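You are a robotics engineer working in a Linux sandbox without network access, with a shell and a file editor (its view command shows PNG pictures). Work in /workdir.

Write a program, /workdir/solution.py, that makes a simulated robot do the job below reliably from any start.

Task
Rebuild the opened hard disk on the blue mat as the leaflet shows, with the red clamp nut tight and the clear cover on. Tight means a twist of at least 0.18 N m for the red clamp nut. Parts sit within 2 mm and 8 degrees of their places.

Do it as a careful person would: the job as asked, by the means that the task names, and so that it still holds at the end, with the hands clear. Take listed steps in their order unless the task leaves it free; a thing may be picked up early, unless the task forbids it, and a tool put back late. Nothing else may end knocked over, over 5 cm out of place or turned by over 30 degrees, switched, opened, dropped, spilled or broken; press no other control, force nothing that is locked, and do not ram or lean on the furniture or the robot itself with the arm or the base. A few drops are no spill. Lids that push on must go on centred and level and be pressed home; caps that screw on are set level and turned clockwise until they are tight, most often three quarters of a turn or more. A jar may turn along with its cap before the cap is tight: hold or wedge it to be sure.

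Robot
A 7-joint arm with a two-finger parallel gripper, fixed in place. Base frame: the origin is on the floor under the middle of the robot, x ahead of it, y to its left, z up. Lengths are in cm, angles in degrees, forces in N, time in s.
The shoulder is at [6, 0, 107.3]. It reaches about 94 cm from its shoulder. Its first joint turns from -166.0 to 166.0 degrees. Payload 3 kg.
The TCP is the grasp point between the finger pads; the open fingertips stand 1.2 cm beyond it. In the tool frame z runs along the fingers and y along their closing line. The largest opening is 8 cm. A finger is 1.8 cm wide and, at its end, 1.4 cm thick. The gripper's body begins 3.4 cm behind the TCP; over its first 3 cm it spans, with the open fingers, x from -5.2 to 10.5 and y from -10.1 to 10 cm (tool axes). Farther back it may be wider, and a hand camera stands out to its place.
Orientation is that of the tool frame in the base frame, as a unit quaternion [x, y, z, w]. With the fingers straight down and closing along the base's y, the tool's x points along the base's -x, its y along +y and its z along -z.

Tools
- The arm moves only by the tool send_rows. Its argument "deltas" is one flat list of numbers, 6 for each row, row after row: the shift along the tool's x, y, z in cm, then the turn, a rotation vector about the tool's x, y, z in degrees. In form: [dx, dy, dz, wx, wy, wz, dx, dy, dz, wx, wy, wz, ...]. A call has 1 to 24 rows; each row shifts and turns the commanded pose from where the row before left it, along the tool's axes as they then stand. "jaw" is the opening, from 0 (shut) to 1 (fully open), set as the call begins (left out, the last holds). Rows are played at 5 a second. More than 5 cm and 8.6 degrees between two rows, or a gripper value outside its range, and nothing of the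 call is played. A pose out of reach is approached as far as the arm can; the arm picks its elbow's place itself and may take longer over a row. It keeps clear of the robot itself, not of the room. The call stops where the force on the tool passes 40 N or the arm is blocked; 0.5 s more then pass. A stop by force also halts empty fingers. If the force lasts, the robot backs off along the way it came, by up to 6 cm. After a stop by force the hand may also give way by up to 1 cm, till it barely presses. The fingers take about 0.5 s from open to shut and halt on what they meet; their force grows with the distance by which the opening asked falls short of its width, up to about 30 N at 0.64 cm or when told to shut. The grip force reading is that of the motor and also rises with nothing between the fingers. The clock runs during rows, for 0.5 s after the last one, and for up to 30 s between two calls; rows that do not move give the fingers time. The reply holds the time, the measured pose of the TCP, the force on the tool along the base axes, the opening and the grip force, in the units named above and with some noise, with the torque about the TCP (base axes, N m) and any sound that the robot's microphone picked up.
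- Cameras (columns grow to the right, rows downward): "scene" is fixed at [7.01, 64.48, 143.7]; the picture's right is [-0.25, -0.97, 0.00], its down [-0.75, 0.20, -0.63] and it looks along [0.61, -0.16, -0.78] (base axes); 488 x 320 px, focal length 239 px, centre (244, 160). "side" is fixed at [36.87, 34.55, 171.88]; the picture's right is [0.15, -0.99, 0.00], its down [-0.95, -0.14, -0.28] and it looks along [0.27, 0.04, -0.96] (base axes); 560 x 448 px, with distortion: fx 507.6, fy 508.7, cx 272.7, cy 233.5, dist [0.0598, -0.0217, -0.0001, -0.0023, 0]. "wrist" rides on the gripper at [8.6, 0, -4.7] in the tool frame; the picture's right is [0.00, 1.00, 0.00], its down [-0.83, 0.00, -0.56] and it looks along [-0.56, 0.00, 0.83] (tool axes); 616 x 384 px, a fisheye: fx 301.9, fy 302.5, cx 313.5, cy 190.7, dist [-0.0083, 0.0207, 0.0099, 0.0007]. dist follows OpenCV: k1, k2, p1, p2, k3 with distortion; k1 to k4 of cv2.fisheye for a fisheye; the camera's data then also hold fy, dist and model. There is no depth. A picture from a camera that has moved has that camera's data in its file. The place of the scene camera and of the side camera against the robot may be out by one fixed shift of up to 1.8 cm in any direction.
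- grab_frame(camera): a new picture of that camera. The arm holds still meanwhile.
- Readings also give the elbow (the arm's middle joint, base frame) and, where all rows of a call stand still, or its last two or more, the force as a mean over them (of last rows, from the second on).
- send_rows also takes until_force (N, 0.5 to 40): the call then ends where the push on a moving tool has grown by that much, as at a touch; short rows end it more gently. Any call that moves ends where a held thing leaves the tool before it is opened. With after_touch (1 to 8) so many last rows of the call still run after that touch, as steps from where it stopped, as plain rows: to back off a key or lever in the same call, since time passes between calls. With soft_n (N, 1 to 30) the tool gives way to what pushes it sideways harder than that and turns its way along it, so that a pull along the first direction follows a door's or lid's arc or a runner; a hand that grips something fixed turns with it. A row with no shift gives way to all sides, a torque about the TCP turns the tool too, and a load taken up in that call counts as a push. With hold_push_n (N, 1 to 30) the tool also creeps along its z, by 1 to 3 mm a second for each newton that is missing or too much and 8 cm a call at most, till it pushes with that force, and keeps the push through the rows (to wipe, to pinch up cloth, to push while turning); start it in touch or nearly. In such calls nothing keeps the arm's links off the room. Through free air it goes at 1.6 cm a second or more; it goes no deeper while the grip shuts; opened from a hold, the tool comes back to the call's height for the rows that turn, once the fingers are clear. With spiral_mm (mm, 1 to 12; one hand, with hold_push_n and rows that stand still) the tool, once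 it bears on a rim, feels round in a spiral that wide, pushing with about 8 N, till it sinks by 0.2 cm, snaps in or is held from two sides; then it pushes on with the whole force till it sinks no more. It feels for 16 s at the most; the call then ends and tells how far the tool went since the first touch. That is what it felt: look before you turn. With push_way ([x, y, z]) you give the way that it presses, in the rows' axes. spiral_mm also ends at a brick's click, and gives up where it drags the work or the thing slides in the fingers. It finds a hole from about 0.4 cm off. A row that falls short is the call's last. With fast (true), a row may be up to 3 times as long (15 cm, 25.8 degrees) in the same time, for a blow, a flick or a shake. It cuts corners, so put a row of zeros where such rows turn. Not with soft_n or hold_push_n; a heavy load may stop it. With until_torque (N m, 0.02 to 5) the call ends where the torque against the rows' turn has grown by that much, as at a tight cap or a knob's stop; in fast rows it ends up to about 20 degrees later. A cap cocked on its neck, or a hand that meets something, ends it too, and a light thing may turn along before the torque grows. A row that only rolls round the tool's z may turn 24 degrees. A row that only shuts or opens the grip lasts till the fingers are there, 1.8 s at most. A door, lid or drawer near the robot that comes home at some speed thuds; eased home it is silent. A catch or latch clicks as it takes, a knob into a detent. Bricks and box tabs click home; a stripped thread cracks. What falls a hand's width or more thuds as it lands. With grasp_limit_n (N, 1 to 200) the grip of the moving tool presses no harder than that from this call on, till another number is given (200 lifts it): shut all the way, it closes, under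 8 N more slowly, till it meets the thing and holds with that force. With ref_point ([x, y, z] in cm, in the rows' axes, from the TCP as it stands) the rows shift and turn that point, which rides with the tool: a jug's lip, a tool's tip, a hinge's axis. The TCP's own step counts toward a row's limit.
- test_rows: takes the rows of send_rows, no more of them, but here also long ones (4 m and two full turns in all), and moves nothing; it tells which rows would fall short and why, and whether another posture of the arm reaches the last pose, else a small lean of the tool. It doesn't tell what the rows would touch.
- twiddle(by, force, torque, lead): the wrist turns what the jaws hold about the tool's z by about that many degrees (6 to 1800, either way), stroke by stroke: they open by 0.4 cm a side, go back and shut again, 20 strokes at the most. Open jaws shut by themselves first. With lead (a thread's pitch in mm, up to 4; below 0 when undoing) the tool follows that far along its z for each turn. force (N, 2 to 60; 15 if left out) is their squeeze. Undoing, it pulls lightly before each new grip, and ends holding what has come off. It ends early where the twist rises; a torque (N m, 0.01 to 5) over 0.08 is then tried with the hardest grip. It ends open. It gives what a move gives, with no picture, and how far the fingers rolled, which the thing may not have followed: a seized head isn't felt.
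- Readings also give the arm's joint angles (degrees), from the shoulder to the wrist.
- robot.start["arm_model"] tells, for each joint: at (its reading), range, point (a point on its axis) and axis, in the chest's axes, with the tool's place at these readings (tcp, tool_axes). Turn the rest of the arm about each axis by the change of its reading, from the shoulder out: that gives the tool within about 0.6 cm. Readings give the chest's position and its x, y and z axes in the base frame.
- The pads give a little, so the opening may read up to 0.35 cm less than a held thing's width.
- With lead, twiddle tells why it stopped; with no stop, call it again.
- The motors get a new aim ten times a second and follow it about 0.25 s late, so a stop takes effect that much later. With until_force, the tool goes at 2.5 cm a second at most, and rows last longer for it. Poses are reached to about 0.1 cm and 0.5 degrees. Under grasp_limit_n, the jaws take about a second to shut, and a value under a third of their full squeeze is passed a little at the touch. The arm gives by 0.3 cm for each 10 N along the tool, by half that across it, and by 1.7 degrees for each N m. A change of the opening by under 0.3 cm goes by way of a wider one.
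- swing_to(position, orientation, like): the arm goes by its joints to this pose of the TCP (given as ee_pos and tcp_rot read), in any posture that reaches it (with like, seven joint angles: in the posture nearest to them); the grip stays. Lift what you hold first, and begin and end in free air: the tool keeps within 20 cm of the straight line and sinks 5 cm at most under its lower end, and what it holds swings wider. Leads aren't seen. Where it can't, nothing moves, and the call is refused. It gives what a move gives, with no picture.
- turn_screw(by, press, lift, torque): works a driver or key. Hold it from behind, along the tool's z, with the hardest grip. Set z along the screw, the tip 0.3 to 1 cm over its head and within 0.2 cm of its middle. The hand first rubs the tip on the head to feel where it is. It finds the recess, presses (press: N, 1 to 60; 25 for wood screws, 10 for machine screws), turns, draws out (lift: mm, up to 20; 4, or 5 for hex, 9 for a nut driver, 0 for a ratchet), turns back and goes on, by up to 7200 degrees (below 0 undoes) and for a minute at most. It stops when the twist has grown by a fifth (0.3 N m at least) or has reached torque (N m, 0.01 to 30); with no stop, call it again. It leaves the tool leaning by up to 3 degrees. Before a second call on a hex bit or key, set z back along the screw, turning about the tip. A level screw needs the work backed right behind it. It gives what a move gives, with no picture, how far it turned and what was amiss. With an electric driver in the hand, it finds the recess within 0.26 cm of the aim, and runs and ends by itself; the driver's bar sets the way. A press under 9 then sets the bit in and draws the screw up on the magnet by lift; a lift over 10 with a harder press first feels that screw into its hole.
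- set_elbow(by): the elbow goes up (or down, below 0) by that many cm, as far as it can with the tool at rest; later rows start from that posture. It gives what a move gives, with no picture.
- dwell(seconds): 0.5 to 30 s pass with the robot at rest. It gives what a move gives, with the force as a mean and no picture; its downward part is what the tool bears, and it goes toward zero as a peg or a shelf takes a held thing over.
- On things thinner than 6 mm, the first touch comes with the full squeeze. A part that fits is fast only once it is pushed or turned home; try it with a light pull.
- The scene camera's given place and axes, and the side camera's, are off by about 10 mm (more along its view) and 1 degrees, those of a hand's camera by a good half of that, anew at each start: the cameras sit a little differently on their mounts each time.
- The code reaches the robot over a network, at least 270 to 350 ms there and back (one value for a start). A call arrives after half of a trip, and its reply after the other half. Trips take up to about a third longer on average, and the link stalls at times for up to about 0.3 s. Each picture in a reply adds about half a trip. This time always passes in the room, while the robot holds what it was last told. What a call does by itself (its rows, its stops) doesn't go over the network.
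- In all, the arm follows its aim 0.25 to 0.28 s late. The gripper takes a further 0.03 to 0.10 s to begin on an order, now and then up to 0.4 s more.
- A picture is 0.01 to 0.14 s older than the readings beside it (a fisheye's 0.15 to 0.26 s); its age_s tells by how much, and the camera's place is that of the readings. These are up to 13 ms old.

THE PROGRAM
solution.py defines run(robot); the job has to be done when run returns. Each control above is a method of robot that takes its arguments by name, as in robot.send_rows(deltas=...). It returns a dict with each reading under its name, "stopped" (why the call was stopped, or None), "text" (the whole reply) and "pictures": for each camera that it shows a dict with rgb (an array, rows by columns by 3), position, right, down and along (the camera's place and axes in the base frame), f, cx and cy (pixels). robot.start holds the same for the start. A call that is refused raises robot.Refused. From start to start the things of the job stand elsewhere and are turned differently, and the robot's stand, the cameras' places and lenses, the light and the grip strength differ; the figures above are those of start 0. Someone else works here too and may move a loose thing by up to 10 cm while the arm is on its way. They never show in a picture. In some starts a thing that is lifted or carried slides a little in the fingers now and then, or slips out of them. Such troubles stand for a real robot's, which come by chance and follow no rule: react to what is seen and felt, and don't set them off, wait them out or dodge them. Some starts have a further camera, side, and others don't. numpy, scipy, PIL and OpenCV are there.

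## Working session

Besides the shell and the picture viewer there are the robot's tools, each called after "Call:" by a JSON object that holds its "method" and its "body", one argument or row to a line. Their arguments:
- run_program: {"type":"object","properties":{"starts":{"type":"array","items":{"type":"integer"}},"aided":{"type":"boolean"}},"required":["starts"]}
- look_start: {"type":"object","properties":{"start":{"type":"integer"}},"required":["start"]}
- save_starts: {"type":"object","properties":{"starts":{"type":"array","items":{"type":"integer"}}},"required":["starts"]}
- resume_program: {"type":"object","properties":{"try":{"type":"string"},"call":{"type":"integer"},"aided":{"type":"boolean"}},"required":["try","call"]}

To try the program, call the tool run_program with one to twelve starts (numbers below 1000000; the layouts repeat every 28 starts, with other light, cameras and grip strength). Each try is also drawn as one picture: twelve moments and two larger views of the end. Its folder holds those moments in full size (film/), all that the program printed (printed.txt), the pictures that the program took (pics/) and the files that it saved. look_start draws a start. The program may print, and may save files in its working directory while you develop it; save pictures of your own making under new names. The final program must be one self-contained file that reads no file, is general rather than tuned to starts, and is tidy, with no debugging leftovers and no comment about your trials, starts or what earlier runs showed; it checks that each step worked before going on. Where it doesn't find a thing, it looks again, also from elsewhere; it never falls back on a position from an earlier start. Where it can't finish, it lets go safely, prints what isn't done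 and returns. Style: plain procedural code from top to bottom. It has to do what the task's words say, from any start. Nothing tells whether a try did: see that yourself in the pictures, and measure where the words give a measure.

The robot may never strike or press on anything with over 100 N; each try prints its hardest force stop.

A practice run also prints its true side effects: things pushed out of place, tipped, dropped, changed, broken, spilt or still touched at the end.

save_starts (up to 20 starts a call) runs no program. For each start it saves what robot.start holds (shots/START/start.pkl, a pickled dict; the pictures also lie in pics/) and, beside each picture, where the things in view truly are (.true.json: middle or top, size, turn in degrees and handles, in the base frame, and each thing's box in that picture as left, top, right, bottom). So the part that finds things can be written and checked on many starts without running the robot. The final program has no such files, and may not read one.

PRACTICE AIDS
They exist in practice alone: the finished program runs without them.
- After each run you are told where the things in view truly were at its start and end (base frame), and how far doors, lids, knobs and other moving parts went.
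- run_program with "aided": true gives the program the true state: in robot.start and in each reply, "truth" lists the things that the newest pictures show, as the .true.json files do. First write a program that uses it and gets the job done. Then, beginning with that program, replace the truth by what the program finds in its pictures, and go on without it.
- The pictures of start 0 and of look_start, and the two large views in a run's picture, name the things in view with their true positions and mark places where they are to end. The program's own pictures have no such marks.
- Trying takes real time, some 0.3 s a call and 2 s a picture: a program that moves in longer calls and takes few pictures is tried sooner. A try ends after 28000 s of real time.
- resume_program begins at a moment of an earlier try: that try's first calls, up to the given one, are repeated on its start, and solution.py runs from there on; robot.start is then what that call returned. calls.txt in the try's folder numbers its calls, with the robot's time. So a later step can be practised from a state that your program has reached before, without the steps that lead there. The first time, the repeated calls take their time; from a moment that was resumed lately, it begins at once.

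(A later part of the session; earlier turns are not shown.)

```bash
cd /workdir; cat src/e_find.py src/f_plan.py
```

```text
def tilt_of(R):
    return np.degrees(np.arccos(np.clip(R[2, 2], -1, 1)))


def middle_of(thing):
    return thing["p"] + thing["R"][:, 2] * thing["model"]["height"] / 2


def quality(thing):
    return thing["support"] * thing["colour"]


def levelled(R):
    axis = R[:, np.abs(R[2]).argmax()] * np.sign(R[2, np.abs(R[2]).argmax()])
    return turned(unit(np.cross(axis, UP)) * np.degrees(np.arccos(min(axis[2], 1)))) @ R


def leans(angles, directions):
    return [np.eye(3)] + [turned(angle * heading(a)) for angle in angles for a in np.arange(directions) * 360 / directions]


def posed(thing, R):
    return dict(thing, p=middle_of(thing) - R[:, 2] * thing["model"]["height"] / 2, R=R)


def refine(guess, views):
    model = guess["model"]
    spin = 4 if model["period"] else 0.001
    free = fit(model, guess["p"], guess["R"], views, [0.3, 0.3, 0.3, 6, 6, spin], (6, 4, 2.5, 1.5, 1.5))
    flat = posed(free, levelled(free["R"]))
    flat = fit(model, flat["p"], flat["R"], views, [0.3, 0.3, 0.3, 0.001, 0.001, spin], (4, 2.5, 1.5))
    return flat if flat["support"] > free["support"] - 0.06 or tilt_of(flat["R"] @ free["R"].T) < 4 else free


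def measure(guess, views, span=1.2):
    model, ground = guess["model"], STATE["mat"]["p"][2]
    foot = guess["p"][2] + lowest(model, guess["R"]) - ground
    size = 2 * (np.hypot(model["radius"], model["height"]) + span)
    top = foot + 1.2 + model["height"] + model["radius"] / 2 * (model is not COVER)
    space = evidence(views, guess["p"], 0, size, size, ground + np.arange(-0.4, top, 0.2), 0.12)
    spins = np.arange(-3, 4) * min(6, 18 / model["radius"]) if model["period"] else [0]
    things = []
    for twin in [UPRIGHT] + model.get("twins", []):
        turns = [lean @ turned(a * UP) @ guess["R"] @ twin for a in spins for lean in leans([10, 20] * (model is not COVER), 8)]
        things.append(refine(search(model, space, turns, ground + np.array([max(foot - 1, -0.3), foot + 1]), 1, size / 2 - span)[0], views))
    return max(things, key=lambda thing: thing["support"])


def outline_of(thing):
    return thing["p"] + thing["model"]["hull"] @ thing["R"].T


def is_in_drive(thing):
    local = (outline_of(thing) - STATE["drive"]["p"]) @ STATE["drive"]["R"]
    return (np.abs(local[:, :2]) < (7.5, 5.3)).all(1).any()


def is_sure(thing):
    middle, foot = middle_of(thing), on_mat(outline_of(thing))[:, 2].min()
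    afloat = foot > 0.4 and (np.abs(on_mat(middle)[:2]) > np.array(STATE["mat"]["size"]) / 2).any()
    sunken = foot < 0.8 and (np.abs((outline_of(thing) - STATE["drive"]["p"]) @ STATE["drive"]["R"][:, :2]) < (7.5, 5.3)).all()
    return quality(thing) > thing["model"].get("doubt", 0.36) and not afloat and not sunken


def is_new(thing, known):
    return all(np.linalg.norm((middle_of(thing) - middle_of(other))[:2]) > 0.5 * thing["model"]["radius"]
               or middle_of(thing)[2] - middle_of(other)[2] > 0.3 for other in known if other["model"] is thing["model"])


def orientations(model, thorough):
    if not model["period"]:
        return leans([18, 40, 90] * thorough, 16)
    yaws = [turned(a * UP) for a in np.arange(0, model["period"], min(12, 35 / model["radius"]))]
    slopes = leans([18] * (2 < model["radius"] < 5), 4)
    return [yaw @ lean @ rest for yaw in yaws for lean in slopes for rest in model["rests"]] if thorough else yaws


def spot_parts(views):
    mat = STATE["mat"]
    space = evidence(views, mat["p"], mat["yaw"], 72, 46, mat["p"][2] + np.arange(-0.3, 4.7, 0.3), 0.2)
    known = list(STATE["fitted"])
    for model in PARTS:
        for thorough in (False, True):
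            missing = model["count"] - sum(thing["model"] is model for thing in known)
            if missing > 0:
                guesses = search(model, space, orientations(model, thorough), mat["p"][2] + np.array([-0.1, 3.7]), model["count"] + 3)
                things = [measure(guess, views) for guess in guesses if guess["score"] > max(0.12, 0.6 * guesses[model["count"] - 1]["score"])]
                for thing in sorted(things, key=quality, reverse=True):
                    if missing > 0 and is_sure(thing) and is_new(thing, known):
                        known.append(thing)
                        missing -= 1
    STATE["loose"] = known[len(STATE["fitted"]):]


def gaps(points, things):
    height = points[:, 2] - STATE["mat"]["p"][2]
    gap = np.minimum(2.5 * height, np.hypot(board_distance(points), 2.5 * np.maximum(height - 0.6, 0)))
    for thing in things:
        lumps, local = thing["model"]["lumps"], (points - thing["p"]) @ thing["R"]
        near = (np.linalg.norm(local[:, :2], axis=1) < thing["model"]["radius"] + 0.5) & (local[:, 2] < thing["model"]["height"] + 0.5)
        if near.any():
            x, y, z = np.moveaxis(local[near, None] - lumps[:, :3], -1, 0)
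            cos, sin = np.cos(np.radians(lumps[:, 7])), np.sin(np.radians(lumps[:, 7]))
            beside = np.hypot(np.maximum(np.abs(x * cos + y * sin) - lumps[:, 3] + lumps[:, 6], 0),
                              np.maximum(np.abs(y * cos - x * sin) - lumps[:, 4] + lumps[:, 6], 0)) - lumps[:, 6]
            over = (z if thing["R"][2, 2] > 0.7 else np.abs(z)) - lumps[:, 5]
            gap[near] = np.minimum(gap[near], np.hypot(np.maximum(beside, 0), 2.5 * np.maximum(over, 0)).min(1))
    return gap


def strain(p, R, finger_points, things):
    if not reachable(p, R):
        return np.inf
    body = p + BODY @ R.T - 0.3 * UP
    local = on_mat(body)
    if leaflet_gap(body) < 0 or ((local[:, 2] < 2.4) & (board_distance(body) < 1)).any():
        return np.inf
    gap = gaps(np.vstack([body, p + finger_points @ R.T]), things).min()
    overhang = np.abs(local[local[:, 2] < 8, 0]).max(initial=0) - STATE["mat"]["size"][0] / 2 - 3
    yaw, lean = yaw_and_lean(p, R)
    roll, twist = abs(yaw - bearing(p - SHOULDER) - 45), np.linalg.norm(lean) - lean @ unit((p - SHOULDER)[:2])
    repeats = sum(np.exp(-np.linalg.norm(p - p1) / 2 - (1 - abs(R[:, 1] @ R1[:, 1])) * 12) for p1, R1 in STATE["failed"])
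    comfort = max(overhang, 0) / 2 + roll / 300 + max(roll - 135, 0) / 15 + twist / 40 + 3 * repeats
    return comfort + 3 * max(1 - gap / 0.3, 0) if gap > 0.04 else np.inf


def alike(thing):
    return [dict(thing, R=thing["R"] @ turned(a * UP)) for a in np.arange(0, 360, thing["model"]["period"] or 7.5)]


def tool_for(thing, grip):
    return thing["p"] + thing["R"] @ grip["p"], thing["R"] @ grip["R"]


def best_way(poses, grip, things, gaps_left=(0.0,)):
    best = dict(cost=np.inf)
    for play in (0.9, 0.55):
        opening = min(grip["width"] + play, 8)
        finger_points = fingers(grip["width"], opening)
        for left in gaps_left:
            for pose in poses if 6 * left + 1.2 - play < best["cost"] else []:
                p, R = tool_for(pose, grip)
                cost = 6 * left + 0.9 - play + strain(p + left * UP, R, finger_points, things)
                if cost < best["cost"]:
                    best = dict(cost=cost, pose=pose, left=left, opening=opening)
    return best


def grips(thing, kinds, pitches):
    down, options = -levelled(thing["R"])[2], []
    for rank, (point, axis, width, depths) in enumerate(kinds):
        for side in (1, -1)[:(1 + (thing["model"]["period"] == 360)) * (abs(axis @ down) < 0.1)]:
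            for pitch in pitches:
                R = np.c_[np.cross(side * axis, down), side * axis, down] @ turned([0, pitch, 0])
                options += [dict(cost=abs(pitch) / 6 + i + rank / 20, p=point + (depth - 1.2) * R[:, 2], R=R, width=width)
                            for i, depth in enumerate(depths)]
    return sorted(options, key=lambda grip: grip["cost"])


def surroundings(thing):
    return [STATE["drive"]] + STATE["fitted"] + [other for other in STATE["loose"] if other is not thing]


GAPS_LEFT = (0.0, 0.15, 0.3, 0.45)
PITCHES = (0, 5, -5, 10, -10, 15, -15, 20, -20, 25, -25, 32, 38, 44)


def plan_fitting(thing, seat):
    things, best = surroundings(thing), dict(cost=np.inf)
    for grip in grips(thing, thing["model"]["grips"], PITCHES) if tilt_of(thing["R"]) < 45 else []:
        if grip["cost"] < best["cost"]:
            pick = best_way(alike(thing), grip, things)
            if grip["cost"] + pick["cost"] < best["cost"]:
                place = best_way(alike(seat), grip, things, GAPS_LEFT)
                cost = grip["cost"] + pick["cost"] + place["cost"]
                if cost < best["cost"]:
                    best = dict(cost=cost, grip=grip, pick=pick, place=place)
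    return best if best["cost"] < np.inf else None


def free_spots(thing):
    mat = STATE["mat"]
    spots = plane(mat["p"], mat["yaw"], *mat["size"], 1.0).reshape(-1, 3)
    room = np.minimum(board_distance(spots), (np.array(mat["size"]) / 2 - np.abs(on_mat(spots)[:, :2])).min(1))
    for other in surroundings(thing)[1:]:
        room = np.minimum(room, np.linalg.norm((spots - other["p"])[:, :2], axis=1) - other["model"]["radius"])
    reach = np.linalg.norm((spots - SHOULDER)[:, :2], axis=1)
    merit = np.minimum(room, 9) - np.maximum(np.abs(reach - 58) - 10, 0) / 2 - np.maximum(on_mat(spots)[:, 1] - 4, 0) / 2
    merit -= np.linalg.norm(spots - STATE["drive"]["p"], axis=1) / 30
    merit[room < min(thing["model"]["radius"] + 0.5, 6)] = -np.inf
    chosen = []
    while len(chosen) < 3 and merit.max() > -np.inf:
        chosen.append(spots[merit.argmax()])
        merit[np.linalg.norm(spots - chosen[-1], axis=1) < 5] = -np.inf
    return chosen


def plan_setting_down(thing, R, grip):
    model, poses = thing["model"], []
    for spot in free_spots(thing):
        for R1 in (turned(a * UP) @ R for a in range(0, 360, 15)):
            poses.append(dict(model=model, p=spot - np.r_[(R1 @ model["hull"].mean(0))[:2], lowest(model, R1)], R=R1, depth=0.0))
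    way = best_way(poses, grip, surroundings(thing), GAPS_LEFT + (0.7, 1.0))
    return dict(way, opening=min(grip["width"] + 2.5, 8)) if tilt_of(R @ levelled(R).T) > 5 else way


def plan_moving(thing, tumble):
    model, options = thing["model"], []
    rest = levelled(thing["R"])
    for grip in grips(thing, model["grips"] + model["spare"], PITCHES):
        for angle in np.outer((1, -1), model["tumbles"]).ravel() if tumble else [0]:
            R = turned(angle * rest @ grip["R"][:, 1]) @ rest
            drop = lowest(model, R) + 0.4 - ((grip["p"] + BODY @ grip["R"].T) @ R[2]).min()
            if drop < 1 and R[2, 2] > rest[2, 2] + 0.3 * tumble - 0.01:
                options.append((grip["cost"] / (1 + 2 * tumble) + 6 * max(drop, 0) - abs(angle) / 4, grip, R))
    things, best = surroundings(thing), dict(cost=np.inf)
    for cost, grip, R in sorted(options, key=lambda option: option[0]):
        pick = best_way(alike(thing), grip, things) if cost + 1 < best["cost"] else None
        if pick and cost + pick["cost"] + 1 < best["cost"]:
            place = plan_setting_down(thing, R, grip)
            if cost + pick["cost"] + place["cost"] - 6 * place.get("left", 0) < best["cost"]:
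                best = dict(cost=cost + pick["cost"] + place["cost"] - 6 * place["left"], grip=grip, pick=pick, place=place)
    return best if best["cost"] < np.inf else None


def seat_for(model, spot, foot, yaw, entry):
    drive = STATE["drive"]
    return dict(model=model, p=drive["p"] + drive["R"] @ np.r_[spot, foot], R=drive["R"] @ turned(yaw * UP), depth=entry - foot)


STEPS = [(RAMP, RAMP_POCKET, 1.1, 28, 1.4), (PLATTER, HUB, 1.5, 0, 3.45), (SPACER, HUB, 1.63, 0, 3.45),
         (PLATTER, HUB, 2.03, 0, 3.45), (SPACER, HUB, 2.16, 0, 3.45), (PLATTER, HUB, 2.56, 0, 3.45), (NUT, HUB, 2.98, 0, 3.45),
         (SILVER_YOKE, YOKES, 1.1, 118, 2.85), (HEAD, PIVOT, 1.35, 28, 3.0), (BLUE_YOKE, YOKES, 1.88, 118, 2.85),
         (FILTER, FILTER_POCKET, 1.1, 0, 1.4), (COVER, (0, 0), 1.66, 0, 2.6)]
```

```bash
cd /workdir; cat src/g_do.py src/x_debug.py tmp/env.py
```

```text
def settle(robot, p, R):
    for _ in range(5):
        shift, turn = p - STATE["p"], Rotation.from_matrix(R @ STATE["R"].T).as_rotvec(degrees=True)
        if np.linalg.norm(shift[:2]) < 0.03 and abs(shift[2]) < 0.07 and np.linalg.norm(turn) < 0.45:
            break
        move(robot, STATE["aim"][0] + 0.6 * shift, turned(0.6 * turn) @ STATE["aim"][1])


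def set_jaw(robot, opening):
    return note(robot.send_rows(deltas=[0.0] * 6 * (2 if opening else 4), jaw=opening / 8, grasp_limit_n=20))["finger_gap"]


def rise(robot, height, step=0.5):
    return move(robot, STATE["aim"][0] + height * UP, step=step)


def is_holding(grip):
    return -0.4 < STATE["reply"]["finger_gap"] - grip["width"] < 0.25


def inspect(robot, guess):
    views = look(robot, middle_of(guess), 3, 17 if guess["model"] is COVER else 13.5)
    return dict(measure(guess, views), views=views)


def take(robot, thing, plan):
    model, grip, way = thing["model"], plan["grip"], plan["pick"]
    pose = way["pose"]
    p, R = tool_for(pose, grip)
    top = (pose["p"] + model["hull"] @ pose["R"].T)[:, 2].max()
    travel(robot, np.r_[p[:2], max(top + 2.4, p[2] + 1.5)], R, jaw=way["opening"] / 8)
    view = snap(robot)
    seen = fit(model, pose["p"], pose["R"], [view], [0.1, 0.1, 0.001, 0.001, 0.001, 1], (2.5, 1.5))
    log("hover", seen, pose)
    if quality(seen) < 0.5 * quality(thing):
        return False
    if move(robot, p + 0.25 * UP, R, step=0.5, until_force=6):
        settle(robot, p, R)
        set_jaw(robot, 0)
        if is_holding(grip):
            log("gripped", in_hand(snap(robot), model, grip), grip)
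            rise(robot, 1.5, 0.3)
            return is_holding(grip)
        set_jaw(robot, way["opening"])
    rise(robot, 3)
    return False


def in_hand(view, model, grip):
    p, R = view["tool"]
    held = dict(p=p - R @ grip["R"].T @ grip["p"], R=R @ grip["R"].T)
    slack = [0.3, 0.03, 0.3, 1, 8, 4 if model is HEAD or model is COVER else 0.5]
    held = fit(model, held["p"], held["R"], [view], slack, (7, 4, 2.5, 1.5), R)
    return dict(grip, p=held["R"].T @ (p - held["p"]), R=held["R"].T @ R, support=held["support"], colour=held["colour"], change=held["change"])


def put(robot, seat, plan):
    model, grip, way = seat["model"], plan["grip"], plan["place"]
    p, R = tool_for(way["pose"], grip)
    travel(robot, p + (seat["depth"] + 1.2) * UP, R, (model["hull"] - grip["p"]) @ grip["R"])
    if not is_holding(grip):
        log("lost")
        return False
    seen = in_hand(snap(robot), model, grip)
    log("carried", seen, grip)
    if np.linalg.norm(seen["change"][:3]) > 0.2 or np.linalg.norm(seen["change"][3:]) > 5:
        grip = seen
    p, R = tool_for(way["pose"], grip)
    move(robot, p + (seat["depth"] + 0.35) * UP, R, step=0.3, until_force=6)
    settle(robot, p + (seat["depth"] + 0.35) * UP, R)
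    move(robot, STATE["aim"][0] - (seat["depth"] + 0.35 - way["left"] + 0.8 * (model is COVER)) * UP, step=0.12, until_force=5)
    log("inserted", STATE["p"] - p - way["left"] * UP)
    if model is NUT:
        for _ in range(3):
            reply = note(robot.twiddle(by=900, force=25, torque=0.3, lead=2))
            STATE["aim"] = STATE["p"], STATE["R"]
            log("twiddle")
            if "torque" in reply["text"].split("stopped:")[-1][:80] and "stopped:" in reply["text"]:
                break
    else:
        set_jaw(robot, way["opening"])
    log("released")
    rise(robot, seat["depth"] + 1.5)
    return True


def is_seated(robot, seat):
    seen = refine(seat, look(robot, middle_of(seat), 2, 17 if seat["model"] is COVER else 13.5))
    log("seated", seen, seat)
    return True


def fit_part(robot, seat):
    model = seat["model"]
    for attempt in range(3):
        guesses = [thing for thing in STATE["loose"] if thing["model"] is model]
        if not guesses:
            break
        guess = min(guesses, key=lambda thing: np.linalg.norm(thing["p"] - SHOULDER))
        thing = inspect(robot, guess)
        STATE["loose"] = [other for other in STATE["loose"] if other is not guess] + [thing]
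        log("inspected", thing, guess)
        plan = plan_transfer(thing, seat)
        if not is_sure(thing) or plan["cost"] == np.inf:
            log("no plan")
            break
        if take(robot, thing, plan):
            STATE["loose"] = [other for other in STATE["loose"] if other is not thing]
            if put(robot, seat, plan) and is_seated(robot, seat):
                STATE["fitted"].append(seat)
                return True
            break
    look(robot, STATE["p"] * (1, 1, 0) + STATE["mat"]["p"] * UP, 2, 20)
    return False


def run(robot):
    begin(robot)
    views = survey(robot)
    STATE["drive"], views = calibrate(robot, views)
    STATE["mat"] = find_mat(views[:6], STATE["drive"]["p"][2])
    STATE["fitted"] = []
    STATE["loose"] = spot_parts(views, PARTS, STATE["mat"]["p"], 72, 46)
    log("found")
    for step in STEPS:
        STATE["step"] = step[0]["name"]
        if not fit_part(robot, seat_for(*step)):
            print("Not done:", step[0]["name"])

import pickle, time
DEBUG = dict(log=[], t0=time.time(), lines=[], robot=None)
TRUTH = {"orange ramp": "orange head ramp", "silver yoke": "silver magnet yoke", "blue yoke": "blue magnet yoke", "white filter": "white air filter", "clear cover": "clear service cover"}
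def plain(x):
    if isinstance(x, dict): return {k: (v["name"] if k == "model" and isinstance(v, dict) else plain(v)) for k, v in x.items() if k not in ("views", "view", "reference")}
    if isinstance(x, (list, tuple)): return [plain(v) for v in x]
    return x
def fmt(a, n=2): return "[" + " ".join(f"{x:.{n}f}" for x in np.ravel(a)) + "]"
def log(tag, *items):
    r = STATE["reply"]; text = ""
    if len(items) == 2 and isinstance(items[0], dict):
        a, b = items
        text = f"q {a['support']:.2f}*{a['colour']:.2f} "
        if "width" in a: text += "tool " + fmt(a["change"])
        else: text += "d " + fmt((a["p"] - b["p"]) @ STATE["drive"]["R"]) + " r " + fmt(Rotation.from_matrix(b["R"].T @ a["R"]).as_rotvec(degrees=True), 1)
    elif items: text = " ".join(fmt(i) if isinstance(i, np.ndarray) else str(plain(i)) for i in items)
    extra = [l for l in r["text"].split("\n") if l.split(":")[0] not in ("clock", "ee_pos", "tcp_rot", "force", "mean force", "ft_torque", "finger_gap", "grip_force", "joint angles", "elbow", "chest position", "chest axes", "joints allow a turn about the tool's z of", "truth")]
    line = f"{r['clock']:.0f} #{DEBUG.get('calls')} p{sum('raw' in e for e in DEBUG['log'])-1} {STATE.get('step')}: {tag} {text} gap {r['finger_gap']} F {fmt(r.get('mean force') or r['force'], 1)} " + " ".join(x[:160] for x in extra)
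    DEBUG["lines"].append(line); DEBUG["log"].append(dict(tag=tag, items=plain(items), step=STATE.get("step")))
    open("log.txt", "a").write(line + "\n")
_snap = snap
def snap(robot):
    view = _snap(robot); r = DEBUG["last"]; raw = dict(r["pictures"]["wrist"]); raw["rgb"] = cv2.imencode(".png", raw["rgb"])[1]
    DEBUG["log"].append(dict(raw=raw, truth=r.get("truth"), last={k: v for k, v in STATE["reply"].items() if k not in ("pictures", "truth")}, step=STATE.get("step")))
    return view
class Spy:
    def __init__(self, robot): self.robot = robot; self.start = robot.start; self.Refused = robot.Refused; DEBUG["calls"] = 0
    def __getattr__(self, name):
        def call(**k):
            r = getattr(self.robot, name)(**k); DEBUG["last"] = r; DEBUG["calls"] += 1
            if r.get("stopped") and name != "twiddle": open("log.txt", "a").write(f"   #{DEBUG['calls']} {name} stopped: {r['stopped'][:200]} at {r['ee_pos']} F {r['force']} gap {r['finger_gap']}\n")
            return r
        return call
_run = run
def run(robot):
    try: _run(Spy(robot))
    finally:
        pickle.dump(dict(log=DEBUG["log"], state=plain({k: v for k, v in STATE.items() if k != "reply"})), open("data.pkl", "wb"))
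        print("real", round(time.time() - DEBUG["t0"]), "clock", STATE["reply"]["clock"])
import pickle,glob,time,sys,os
for f in ('a_core','b_see','c_models'): exec(open(f'/workdir/src/{f}.py').read())
MODELS = {"orange head ramp": RAMP, "platter": PLATTER, "spacer ring": SPACER, "red clamp nut": NUT,
          "silver magnet yoke": SILVER_YOKE, "head stack": HEAD, "blue magnet yoke": BLUE_YOKE,
          "white air filter": FILTER, "clear service cover": COVER}
np.set_printoptions(precision=2,suppress=True,linewidth=200)
STATE.update({'camera error':np.zeros(6),'gain':np.ones(3,np.float32)})
def dev(r):
    l=r['last']; R=Rotation.from_quat(l['tcp_rot']).as_matrix(); raw=r['pictures']['wrist']
    v=develop(raw,np.array(l['ee_pos'])+STATE.get('bias',np.array([0,0,-0.1])),R,l['finger_gap']); v['truth']=r.get('truth'); v['last']=l
    return v
def save(n,im): cv2.imwrite(n,np.clip(im,0,255).astype(np.uint8)[...,::-1])
def overlay(view,model,p,R,size=160,zoom=3,at=None,reach=1.5):
    c=project(view,(p if at is None else at)[None])[0]; M=np.float32([[-zoom,0,zoom*(size/2+c[0])],[0,-zoom,zoom*(size/2+c[1])]])
    im=cv2.warpAffine(255*(np.clip(view['rgb'],0,255)/255)**0.8,M,(size*zoom,size*zoom),flags=cv2.INTER_CUBIC)
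    if model is None: return im
    e=visible_edges(model['edges'],p,R,view)
    if len(e):
        h,a,w,o=edge_hits(e,p,R,view,reach)
        for uv,ww,oo in zip(project(view,p+e[:,0]@R.T),w,o):
            x,y=M@np.r_[uv,1]; cv2.circle(im,(int(round(x)),int(round(y))),1,(0,255,0) if ww>0.3 and oo<0.8 else (255,0,255),-1)
    return im
def tile(ims,n):
    ims=list(ims)+[ims[0]*0]*(-len(ims)%n)
    return np.vstack([np.hstack(ims[i:i+n]) for i in range(0,len(ims),n)])
for f in sorted(glob.glob('/workdir/src/[d-p]_*.py')): exec(open(f).read())
import json
def from_png(f,gap=8):
    raw=json.load(open(f[:-4]+'.json')); raw['rgb']=cv2.imread(f)[...,::-1].copy()
    A=picture(raw)['axes']; R=A@np.array([[0,1,0],[-0.8271,0,-0.5621],[-0.5621,0,0.8271]]); p=np.array(raw['position'])-R@MOUNT
    v=develop(raw,p,R,gap); v['tool']=(p,R); return v
DATA=[59,60,62,63,65,66,69,70,77,79,81]
def load(s,run='010'):
    d=pickle.load(open(f'/workdir/runs/{run}_start{s}/data.pkl','rb')); STATE.update({'camera error':d['error'],'bias':d['bias'],'mat':d['mat'],'drive':d['drive']}); return d
def groups(d,name):
    G={}
    for r in d['log']:
        if isinstance(r['tag'],tuple) and name in r['tag'][0]: G.setdefault(tuple(r['tag'][1]),[]).append(r)
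    out=[]
    for c,rs in G.items():
        t=min([t for t in rs[-1]['truth'] if t['name']==rs[-1]['tag'][0]],key=lambda t:np.linalg.norm(np.array(t['centre'])-c))
        out.append((t,[dev(r) for r in rs]))
    return out
def true_pose(t,dz=0):
    n=t['name']; R=turned((t['yaw']+90*('yoke' in n))*UP); c=np.array(t['centre'],float); h={'orange head ramp':1.5,'platter':.13,'spacer ring':.4,'red clamp nut':.75,'silver magnet yoke':1.0,'blue magnet yoke':.55,'head stack':1.4,'white air filter':1.6,'clear service cover':4.25}[n]
    if t['tilt']>170: R=R@turned([180,0,0])
    return c+R@np.array([0.88*(n=='head stack'),0,-h/2])+[0,0,dz],R
def residuals(model,g,V):
    out=[]
    for v in V:
        E=model['edges']; tc=unit((v['at']-g['p'])@g['R']-E[:,0]); ok=((E[:,2]*tc).sum(1)>0)!=((E[:,3]*tc).sum(1)>0); ok&=sample(v['clear'],project(v,g['p']+E[:,0]@g['R'].T))>.9
        idx=np.nonzero(ok)[0]; e=E[idx]
        if not len(e): continue
        h,a,w,o=edge_hits(e,g['p'],g['R'],v,3); P=g['p']+e[:,0]@g['R'].T; uv=project(v,P); n=unit(e[:,4]*[1,1,0])
        J=[((project(v,P+0.01*d@g['R'].T)-uv)*a).sum(1)/0.01 for d in (n,UP)]
        out.append(np.c_[idx,((h-uv)*a).sum(1),w,J[0],J[1]])
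    return np.vstack(out)
def report(model,res):
    E=model['edges']; r=np.vstack(res); idx=r[:,0].astype(int)
    key=[('vert',) if e[1,2] else (round(e[0,2],2),tuple(e[5]),bool(e[3].any()),round(float((e[0,:2]@unit(e[4,:2]))*2))/2) for e in E]
    for k in dict.fromkeys(key):
        m=np.array([key[i]==k for i in idx]); q=r[m&(r[:,2]>0.3)]
        if len(q)<15: continue
        x=least_squares(lambda x:np.r_[q[:,1]-q[:,3:]@x,x*3],[0,0],loss='cauchy',f_scale=0.4); 
        print('    ',str(k).replace('np.float64',''),'n',m.sum(),'hit %.2f'%(len(q)/m.sum()),'out %.3f dz %.3f'%tuple(x.x),'mad %.2f'%np.median(np.abs(x.fun)))
def sets(n):
    for s,t,z0,b,V in pickle.load(open(f'/workdir/tmp/set_{n[:5]}.pkl','rb')):
        for v in V: v['rgb']=v['rgb'].astype(np.float32); v['clear']=v['clear'].astype(np.float32); v['colours']=colour_maps(cv2.GaussianBlur(v['rgb'],(0,0),0.6))
        yield s,t,z0-0.08,b,V
NAMES={m['name']:m for m in PARTS+[DRIVE]}
def revive(x):
    if isinstance(x,dict): return {k:(NAMES.get(v,v) if k=='model' else revive(v)) for k,v in x.items()}
    if isinstance(x,list): return [revive(v) for v in x]
    return x
def runlog(name):
    d=pickle.load(open(glob.glob(f'/workdir/runs/*{name}/data.pkl')[-1] if '/' not in name else name,'rb')); STATE.update(revive(d['state'])); return revive(d['log'])
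def pic(e):
    raw=dict(e['raw']); raw['rgb']=cv2.imdecode(raw['rgb'],1); return dev(dict(last=e['last'],pictures=dict(wrist=raw),truth=e['truth']))
def pics(L): return [e for e in L if 'raw' in e]
def events(L,tag,step=None):
    last=None
    for e in L:
        if 'raw' in e: last=e
        elif e['tag']==tag and (step is None or step in e['step']): yield e,last
def held_pose(v,grip):
    p,R=v['tool']; return p-R@grip['R'].T@grip['p'],R@grip['R'].T
def crop(v,model,p,R,box=(200,230,430,384),zoom=2):
    im=cv2.resize(255*(np.clip(v['rgb'][box[1]:box[3],box[0]:box[2]],0,255)/255)**0.8,None,fx=zoom,fy=zoom,interpolation=cv2.INTER_CUBIC)
    if model is None: return im
    e=visible_edges(model['edges'],p,R,v)
    if len(e):
        h,a,w,o=edge_hits(e,p,R,v,1.5)
        for uv,ww,oo in zip(project(v,p+e[:,0]@R.T),w,o):
            x,y=(uv-box[:2]+0.5)*zoom-0.5; cv2.circle(im,(int(round(x)),int(round(y))),1,(0,255,0) if ww>0.3 and oo<0.8 else (255,0,255),-1)
    return im
```

```bash
cd /workdir; ls runs; cat tmp/t12.py; cat runs/011_start84/log.txt | cut -c1-220 | head -90; ls runs/011_start84
```

```text
002_start1
004_start0
005_start0
006_start0
007_start0
008_start0
009_start28
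009_start29
009_start30
009_start31
009_start32
009_start33
009_start34
009_start35
009_start36
009_start37
009_start38
009_start39
010_start59
010_start60
010_start62
010_start63
010_start65
010_start66
010_start69
010_start70
010_start74
010_start77
010_start79
010_start81
011_start84
011_start85
011_start86
011_start90
012_start86
013_start90
014_start90
exec(open('/workdir/tmp/env.py').read())
def show(pl):
    if not pl: return 'NONE'
    g=pl['grip']; p,R=tool_for(pl['pick']['pose'],g); p2,R2=tool_for(pl['place']['pose'],g)
    return '%.1f(%.1f %.1f %.1f) w%.1f L%.2f lean %d/%d tilt %d'%(pl['cost'],g['cost'],pl['pick']['cost'],pl['place']['cost'],g['width'],pl['place']['left'],tilt_of(-R),tilt_of(-R2),tilt_of(pl['place']['pose']['R']))
ims=[]
for s in [int(a) for a in sys.argv[1:]] or DATA:
    d=load(s); mat=d['mat']; mat['p']=mat['p']-0.08*UP; STATE['fitted']=[]; STATE['failed']=[]; STATE['drive']=dict(d['drive'],model=DRIVE,p=d['drive']['p']-0.08*UP)
    V=[dev(r) for r in d['log'][:14]]; STATE['boards']=find_boards(V); ims.append(np.dstack([np.clip(STATE['boards'][::-1]*30,0,255)]*3))
    STATE['loose']=revive(pickle.load(open(f'tmp/loose{s}.pkl','rb')))
    out=[];t0=time.time()
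    for st in STEPS:
        seat=seat_for(*st); t=min([t for t in STATE['loose'] if t['model'] is st[0]],key=lambda t:np.linalg.norm(t['p']-SHOULDER))
        if st[0] in () or any(st[0] is m for m in (RAMP,HEAD,FILTER,COVER)):
            pl=plan_fitting(t,seat); out.append(st[0]['name'][:4]+' '+show(pl))
            if not pl or is_in_drive(t): out.append('move '+show(plan_moving(t,False)))
            if tilt_of(t['R'])>45: out.append('tumble '+show(plan_moving(t,True)))
        STATE['loose']=[x for x in STATE['loose'] if x is not t]; STATE['fitted'].append(seat)
    print(s%28,'%.0fs'%(time.time()-t0),' | '.join(out),flush=True)
save('tmp/a.png',tile(ims,3))
50 #28 p13 None: found  gap 7.98 F [-0.1 -0.2 0.1] 
90 #34 p16 orange ramp: inspected q 0.90*0.95 d [-0.01 0.02 0.01] r [0.0 0.0 1.6] gap 7.98 F [0.0 -0.2 0.2] 
97 #36 p17 orange ramp: hover q 0.93*1.00 d [-0.00 0.01 -0.00] r [-0.0 0.0 -0.1] gap 1.58 F [0.4 0.1 -0.0] 
104 #42 p18 orange ramp: gripped q 0.90*1.00 tool [-0.19 0.03 0.06 -0.04 -1.33 0.08] gap 0.97 F [-0.0 -0.0 0.0] 
110 #45 p19 orange ramp: carried q 0.90*0.98 tool [-0.12 0.01 0.02 0.09 -1.10 0.03] gap 0.97 F [0.1 0.3 -0.4] 
114 #47 p19 orange ramp: inserted [-0.02 0.03 0.01] gap 0.97 F [-0.9 0.6 0.5] 
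116 #48 p19 orange ramp: released  gap 1.88 F [-0.0 0.0 0.2] 
123 #53 p21 orange ramp: seated q 0.89*1.00 d [0.00 0.02 0.01] r [-0.0 -0.0 0.7] gap 8.02 F [0.1 -0.2 -0.3] 
133 #59 p24 platter: inspected q 0.90*0.99 d [-0.01 -0.01 0.02] r [-0.0 -0.0 -0.0] gap 8.02 F [0.1 -0.1 -0.1] 
150 #61 p25 platter: hover q 0.84*0.89 d [0.01 0.02 0.00] r [-0.0 -0.0 -0.0] gap 7.4 F [0.3 0.4 -0.2] 
155 #65 p26 platter: gripped q 0.67*0.99 tool [-0.04 0.01 0.04 -0.71 -0.96 -0.00] gap 6.33 F [-0.0 -0.1 -0.0] 
160 #68 p27 platter: carried q 0.90*0.96 tool [0.06 0.00 -0.02 0.19 0.30 -0.00] gap 6.33 F [-0.1 0.2 -0.1] 
172 #75 p27 platter: inserted [0.03 -0.04 0.09] gap 6.33 F [1.2 0.3 -1.1] 
173 #76 p27 platter: released  gap 7.02 F [-0.5 -0.4 0.1] 
181 #81 p29 platter: seated q 0.81*0.98 d [0.02 -0.02 -0.08] r [0.0 -0.0 0.0] gap 8.0 F [0.2 0.1 -0.1] 
194 #87 p32 spacer ring: inspected q 0.81*0.91 d [-0.00 -0.02 -0.02] r [0.0 0.0 -0.0] gap 8.0 F [0.4 -0.1 -0.0] 
200 #89 p33 spacer ring: hover q 0.88*0.92 d [0.01 0.00 -0.00] r [0.0 -0.0 0.0] gap 4.08 F [-0.2 0.2 -0.2] 
210 #97 p34 spacer ring: gripped q 0.81*1.00 tool [0.02 0.01 -0.08 -0.24 0.71 0.00] gap 2.79 F [-0.0 -0.1 -0.0] 
215 #100 p35 spacer ring: carried q 0.92*1.00 tool [0.01 -0.02 -0.07 -0.12 0.66 0.00] gap 2.79 F [-0.1 -0.0 -0.2] 
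221 #102 p35 spacer ring: inserted [0.01 -0.04 -0.05] gap 2.79 F [-0.4 -0.5 0.1] 
222 #103 p35 spacer ring: released  gap 3.78 F [-0.1 0.1 0.0] 
230 #108 p37 spacer ring: seated q 0.46*0.63 d [0.05 0.00 0.00] r [-0.0 -0.0 -0.0] gap 8.01 F [-0.1 -0.0 0.1] 
241 #114 p40 platter: inspected q 0.88*0.99 d [-0.02 -0.01 0.01] r [-0.0 -0.0 0.0] gap 8.01 F [-0.1 0.0 -0.0] 
250 #116 p41 platter: hover q 0.83*0.98 d [-0.00 0.00 0.00] r [-0.0 -0.0 0.0] gap 7.39 F [-0.2 -0.1 -0.6] 
256 #121 p42 platter: gripped q 0.69*1.00 tool [0.13 -0.00 -0.06 -1.22 -0.80 -0.00] gap 6.3 F [-0.1 -0.0 -0.2] 
261 #124 p43 platter: carried q 0.93*0.97 tool [0.08 0.01 -0.09 -0.46 -0.08 -0.00] gap 6.3 F [-0.3 0.3 -0.3] 
268 #127 p43 platter: inserted [-0.04 0.03 0.01] gap 6.3 F [-0.2 -1.2 -0.7] 
270 #128 p43 platter: released  gap 6.98 F [-0.0 -0.0 -0.1] 
277 #133 p45 platter: seated q 0.74*0.98 d [-0.01 -0.03 -0.01] r [-0.0 -0.0 -0.0] gap 8.01 F [0.0 -0.2 0.0] 
290 #139 p48 spacer ring: inspected q 0.83*0.95 d [-0.01 -0.01 -0.01] r [0.0 0.0 0.0] gap 8.01 F [0.2 -0.2 -0.2] 
299 #141 p49 spacer ring: hover q 0.85*0.88 d [-0.01 -0.00 -0.00] r [0.0 0.0 0.0] gap 3.83 F [-0.2 0.5 -0.2] 
308 #149 p50 spacer ring: gripped q 0.79*0.93 tool [0.02 0.01 0.01 0.06 0.21 -0.00] gap 2.8 F [0.0 0.0 0.0] 
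313 #152 p51 spacer ring: carried q 0.89*0.99 tool [0.07 -0.00 -0.01 0.06 0.29 -0.00] gap 2.8 F [0.1 0.0 -0.3] 
322 #157 p51 spacer ring: inserted [0.05 0.04 0.08] gap 2.8 F [-1.0 -0.2 0.8] 
323 #158 p51 spacer ring: released  gap 3.78 F [0.1 0.1 0.1] 
330 #163 p53 spacer ring: seated q 0.62*0.72 d [0.04 0.02 0.01] r [0.0 -0.0 -0.0] gap 8.02 F [0.0 -0.1 0.1] 
342 #169 p56 platter: inspected q 0.86*0.97 d [-0.03 -0.01 0.02] r [-0.0 -0.0 0.0] gap 8.02 F [0.4 0.2 0.1] 
348 #171 p57 platter: hover q 0.75*0.99 d [-0.01 -0.03 0.00] r [-0.0 -0.0 0.0] gap 7.41 F [0.1 0.3 -0.5] 
356 #178 p58 platter: gripped q 0.80*0.99 tool [0.07 0.00 -0.05 -0.19 -0.16 -0.00] gap 6.34 F [0.1 0.1 -0.0] 
362 #181 p59 platter: carried q 0.86*0.98 tool [0.05 0.01 -0.02 0.09 -0.14 0.00] gap 6.34 F [-0.0 -0.0 0.0] 
369 #185 p59 platter: inserted [0.04 0.02 0.10] gap 6.34 F [-0.2 0.9 0.0] 
370 #186 p59 platter: released  gap 7.43 F [0.1 -0.0 0.2] 
378 #191 p61 platter: seated q 0.77*0.99 d [0.01 0.03 0.00] r [-0.0 -0.0 0.0] gap 8.0 F [0.4 -0.1 -0.1] 
389 #197 p64 red clamp nut: inspected q 0.90*1.00 d [-0.01 -0.01 0.01] r [0.0 0.0 0.0] gap 8.0 F [-0.2 0.3 -0.0] 
394 #199 p65 red clamp nut: hover q 0.91*1.00 d [0.03 0.01 -0.00] r [0.0 0.0 -0.0] gap 3.84 F [0.0 -0.1 -0.3] 
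403 #207 p66 red clamp nut: gripped q 0.88*1.00 tool [-0.06 0.00 -0.01 -0.48 -0.04 -0.00] gap 2.92 F [0.3 0.0 0.2] 
408 #210 p67 red clamp nut: carried q 0.74*1.00 tool [-0.14 0.02 0.06 -0.44 -0.58 -0.00] gap 2.93 F [0.4 0.2 0.1] 
   #217 send_rows stopped: stopped in row 9: the force on the tool changed by as much as was asked; the commanded pose now lies on the row's line, as far along as the tool got at [59.35, 46.98, 79.58] F [0.1, -0.3, 0.1] 
418 #217 p67 red clamp nut: inserted [0.03 -0.04 0.34] gap 2.92 F [0.1 -0.3 0.1] stopped in row 9: the force on the tool changed by as much as was asked; the commanded pose now lies on the row's line, as far along as the
480 #218 p67 red clamp nut: twiddle  gap 4.51 F [-0.1 0.2 0.0] fingers rolled: 900.0 strokes: 7
507 #219 p67 red clamp nut: twiddle  gap 4.43 F [0.0 0.1 0.1] fingers rolled: 227.0 strokes: 4 stopped: the twist at the wrist rose to the torque asked for
507 #219 p67 red clamp nut: released  gap 4.43 F [0.0 0.1 0.1] fingers rolled: 227.0 strokes: 4 stopped: the twist at the wrist rose to the torque asked for
515 #224 p69 red clamp nut: seated q 0.78*1.00 d [0.01 -0.01 -0.01] r [0.0 -0.0 0.0] gap 8.01 F [0.2 -0.2 0.1] 
528 #230 p72 silver yoke: inspected q 0.81*0.93 d [-0.03 0.02 -0.02] r [0.0 -0.0 0.0] gap 8.01 F [0.0 0.1 0.0] 
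533 #232 p73 silver yoke: hover q 0.80*0.60 d [-0.05 0.01 0.00] r [0.0 -0.0 -0.1] gap 5.49 F [0.0 -0.0 -0.3] 
541 #239 p74 silver yoke: gripped q 0.86*0.50 tool [-0.05 0.00 -0.01 -0.12 0.33 -0.03] gap 4.56 F [-0.0 0.1 0.1] 
546 #242 p75 silver yoke: carried q 0.85*0.40 tool [-0.05 -0.01 -0.01 -0.14 -0.37 -0.05] gap 4.56 F [0.1 0.4 -0.1] 
556 #248 p75 silver yoke: inserted [-0.02 -0.03 0.01] gap 4.56 F [-0.1 0.2 -1.4] 
557 #249 p75 silver yoke: released  gap 5.19 F [0.3 0.3 -0.3] 
565 #254 p77 silver yoke: seated q 0.73*0.84 d [-0.03 -0.02 -0.04] r [-0.0 0.0 -0.1] gap 7.98 F [-0.0 0.0 -0.2] 
576 #260 p80 head stack: inspected q 0.81*0.91 d [-0.01 0.01 0.03] r [0.0 0.0 0.0] gap 7.98 F [0.3 0.1 -0.1] 
586 #263 p81 head stack: hover q 0.70*1.00 d [0.02 0.04 0.00] r [0.0 -0.0 -0.1] gap 2.46 F [-0.0 0.1 -0.2] 
595 #271 p82 head stack: gripped q 0.70*0.89 tool [0.09 -0.03 -0.09 -0.11 1.40 0.08] gap 1.55 F [0.1 -0.1 -0.0] 
600 #274 p83 head stack: carried q 0.57*0.64 tool [0.47 -0.04 -0.31 -0.03 2.48 0.03] gap 1.55 F [0.0 0.2 -0.2] 
   #280 send_rows stopped: stopped in row 4: the force on the tool changed by as much as was asked; the commanded pose now lies on the row's line, as far along as the tool got at [61.63, 42.17, 80.01] F [-0.1, 0.5, -0.1]
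608 #280 p83 head stack: inserted [0.01 0.03 1.98] gap 1.54 F [-0.1 0.5 -0.1] stopped in row 4: the force on the tool changed by as much as was asked; the commanded pose now lies on the row's line, as far along as the to
610 #281 p83 head stack: released  gap 2.13 F [0.3 -0.1 -0.0] 
617 #286 p85 head stack: seated q 0.33*0.49 d [0.11 0.17 0.23] r [-0.0 -0.0 -1.8] gap 7.99 F [0.1 0.2 -0.2] 
628 #292 p88 blue yoke: inspected q 0.79*0.96 d [-0.04 0.03 -0.01] r [-0.0 0.0 0.2] gap 7.99 F [0.0 0.0 0.4] 
637 #295 p89 blue yoke: hover q 0.96*1.00 d [0.01 -0.01 0.00] r [-0.0 -0.0 -0.0] gap 5.48 F [0.2 -0.1 -0.3] 
643 #300 p90 blue yoke: gripped q 0.92*1.00 tool [-0.00 -0.01 -0.01 -0.14 -0.15 -0.00] gap 4.58 F [-0.0 0.1 -0.2] 
648 #303 p91 blue yoke: carried q 0.90*1.00 tool [0.06 0.00 -0.02 -0.12 0.03 0.02] gap 4.58 F [-0.3 -0.2 -0.8] 
   #310 send_rows stopped: stopped in row 9: the force on the tool changed by as much as was asked; the commanded pose now lies on the row's line, as far along as the tool got at [64.05, 41.41, 79.08] F [0.4, 1.3, 0.6] g
658 #310 p91 blue yoke: inserted [0.01 -0.03 0.42] gap 4.58 F [0.4 1.3 0.6] stopped in row 9: the force on the tool changed by as much as was asked; the commanded pose now lies on the row's line, as far along as the tool
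659 #311 p91 blue yoke: released  gap 5.16 F [0.3 -0.2 -0.0] 
666 #316 p93 blue yoke: seated q 0.82*1.00 d [-0.04 0.03 0.42] r [8.4 0.2 0.2] gap 7.94 F [0.1 0.0 -0.1] 
679 #322 p96 white filter: inspected q 0.80*1.00 d [-0.02 0.01 -0.03] r [0.0 -0.0 0.7] gap 7.94 F [0.3 0.1 -0.3] 
685 #324 p97 white filter: hover q 0.76*1.00 d [0.03 0.04 -0.00] r [-0.0 0.0 0.0] gap 3.46 F [0.2 0.2 -0.3] 
694 #332 p98 white filter: gripped q 0.82*0.85 tool [-0.22 -0.00 -0.09 -0.14 0.49 -0.02] gap 2.54 F [0.2 0.0 0.1] 
700 #335 p99 white filter: carried q 0.62*0.32 tool [-0.09 -0.00 -0.23 0.15 -7.62 -0.02] gap 2.54 F [-0.1 0.0 -0.5] 
705 #339 p99 white filter: inserted [-0.04 -0.02 0.05] gap 2.54 F [-2.6 -0.6 2.7] 
706 #340 p99 white filter: released  gap 3.49 F [-2.6 -0.4 2.9] 
714 #345 p101 white filter: seated q 0.83*1.00 d [-0.02 -0.02 0.02] r [0.0 -0.0 -0.8] gap 8.02 F [-0.1 0.2 -0.2] 
724 #351 p104 clear cover: inspected q 0.67*0.92 d [-0.02 -0.01 0.02] r [0.0 0.0 -0.1] gap 8.02 F [-0.1 0.3 -0.1] 
733 #353 p105 clear cover: hover q 0.56*1.00 d [-0.02 0.02 0.00] r [-0.0 0.0 -0.0] gap 3.17 F [0.2 -0.3 -0.2] 
742 #360 p106 clear cover: gripped q 0.45*0.94 tool [-0.03 -0.00 -0.12 0.20 -1.36 0.28] gap 2.17 F [0.0 0.1 0.2] 
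748 #363 p107 clear cover: carried q 0.42*0.79 tool [-0.10 0.01 -0.14 0.06 -2.89 1.04] gap 2.17 F [0.1 0.1 -0.9] 
   #370 send_rows stopped: stopped in row 16: the force on the tool changed by as much as was asked; the commanded pose now lies on the row's line, as far along as the tool got at [61.25, 44.8, 80.94] F [-0.2, 0.5, -0.2]
759 #370 p107 clear cover: inserted [0.06 -0.01 -0.08] gap 2.17 F [-0.2 0.5 -0.2] stopped in row 16: the force on the tool changed by as much as was asked; the commanded pose now lies on the row's line, as far along as t
760 #371 p107 clear cover: released  gap 3.07 F [0.0 0.0 -0.1] 
calls.txt
data.pkl
film
film.png
log.txt
pics
printed.txt
solution.py
```

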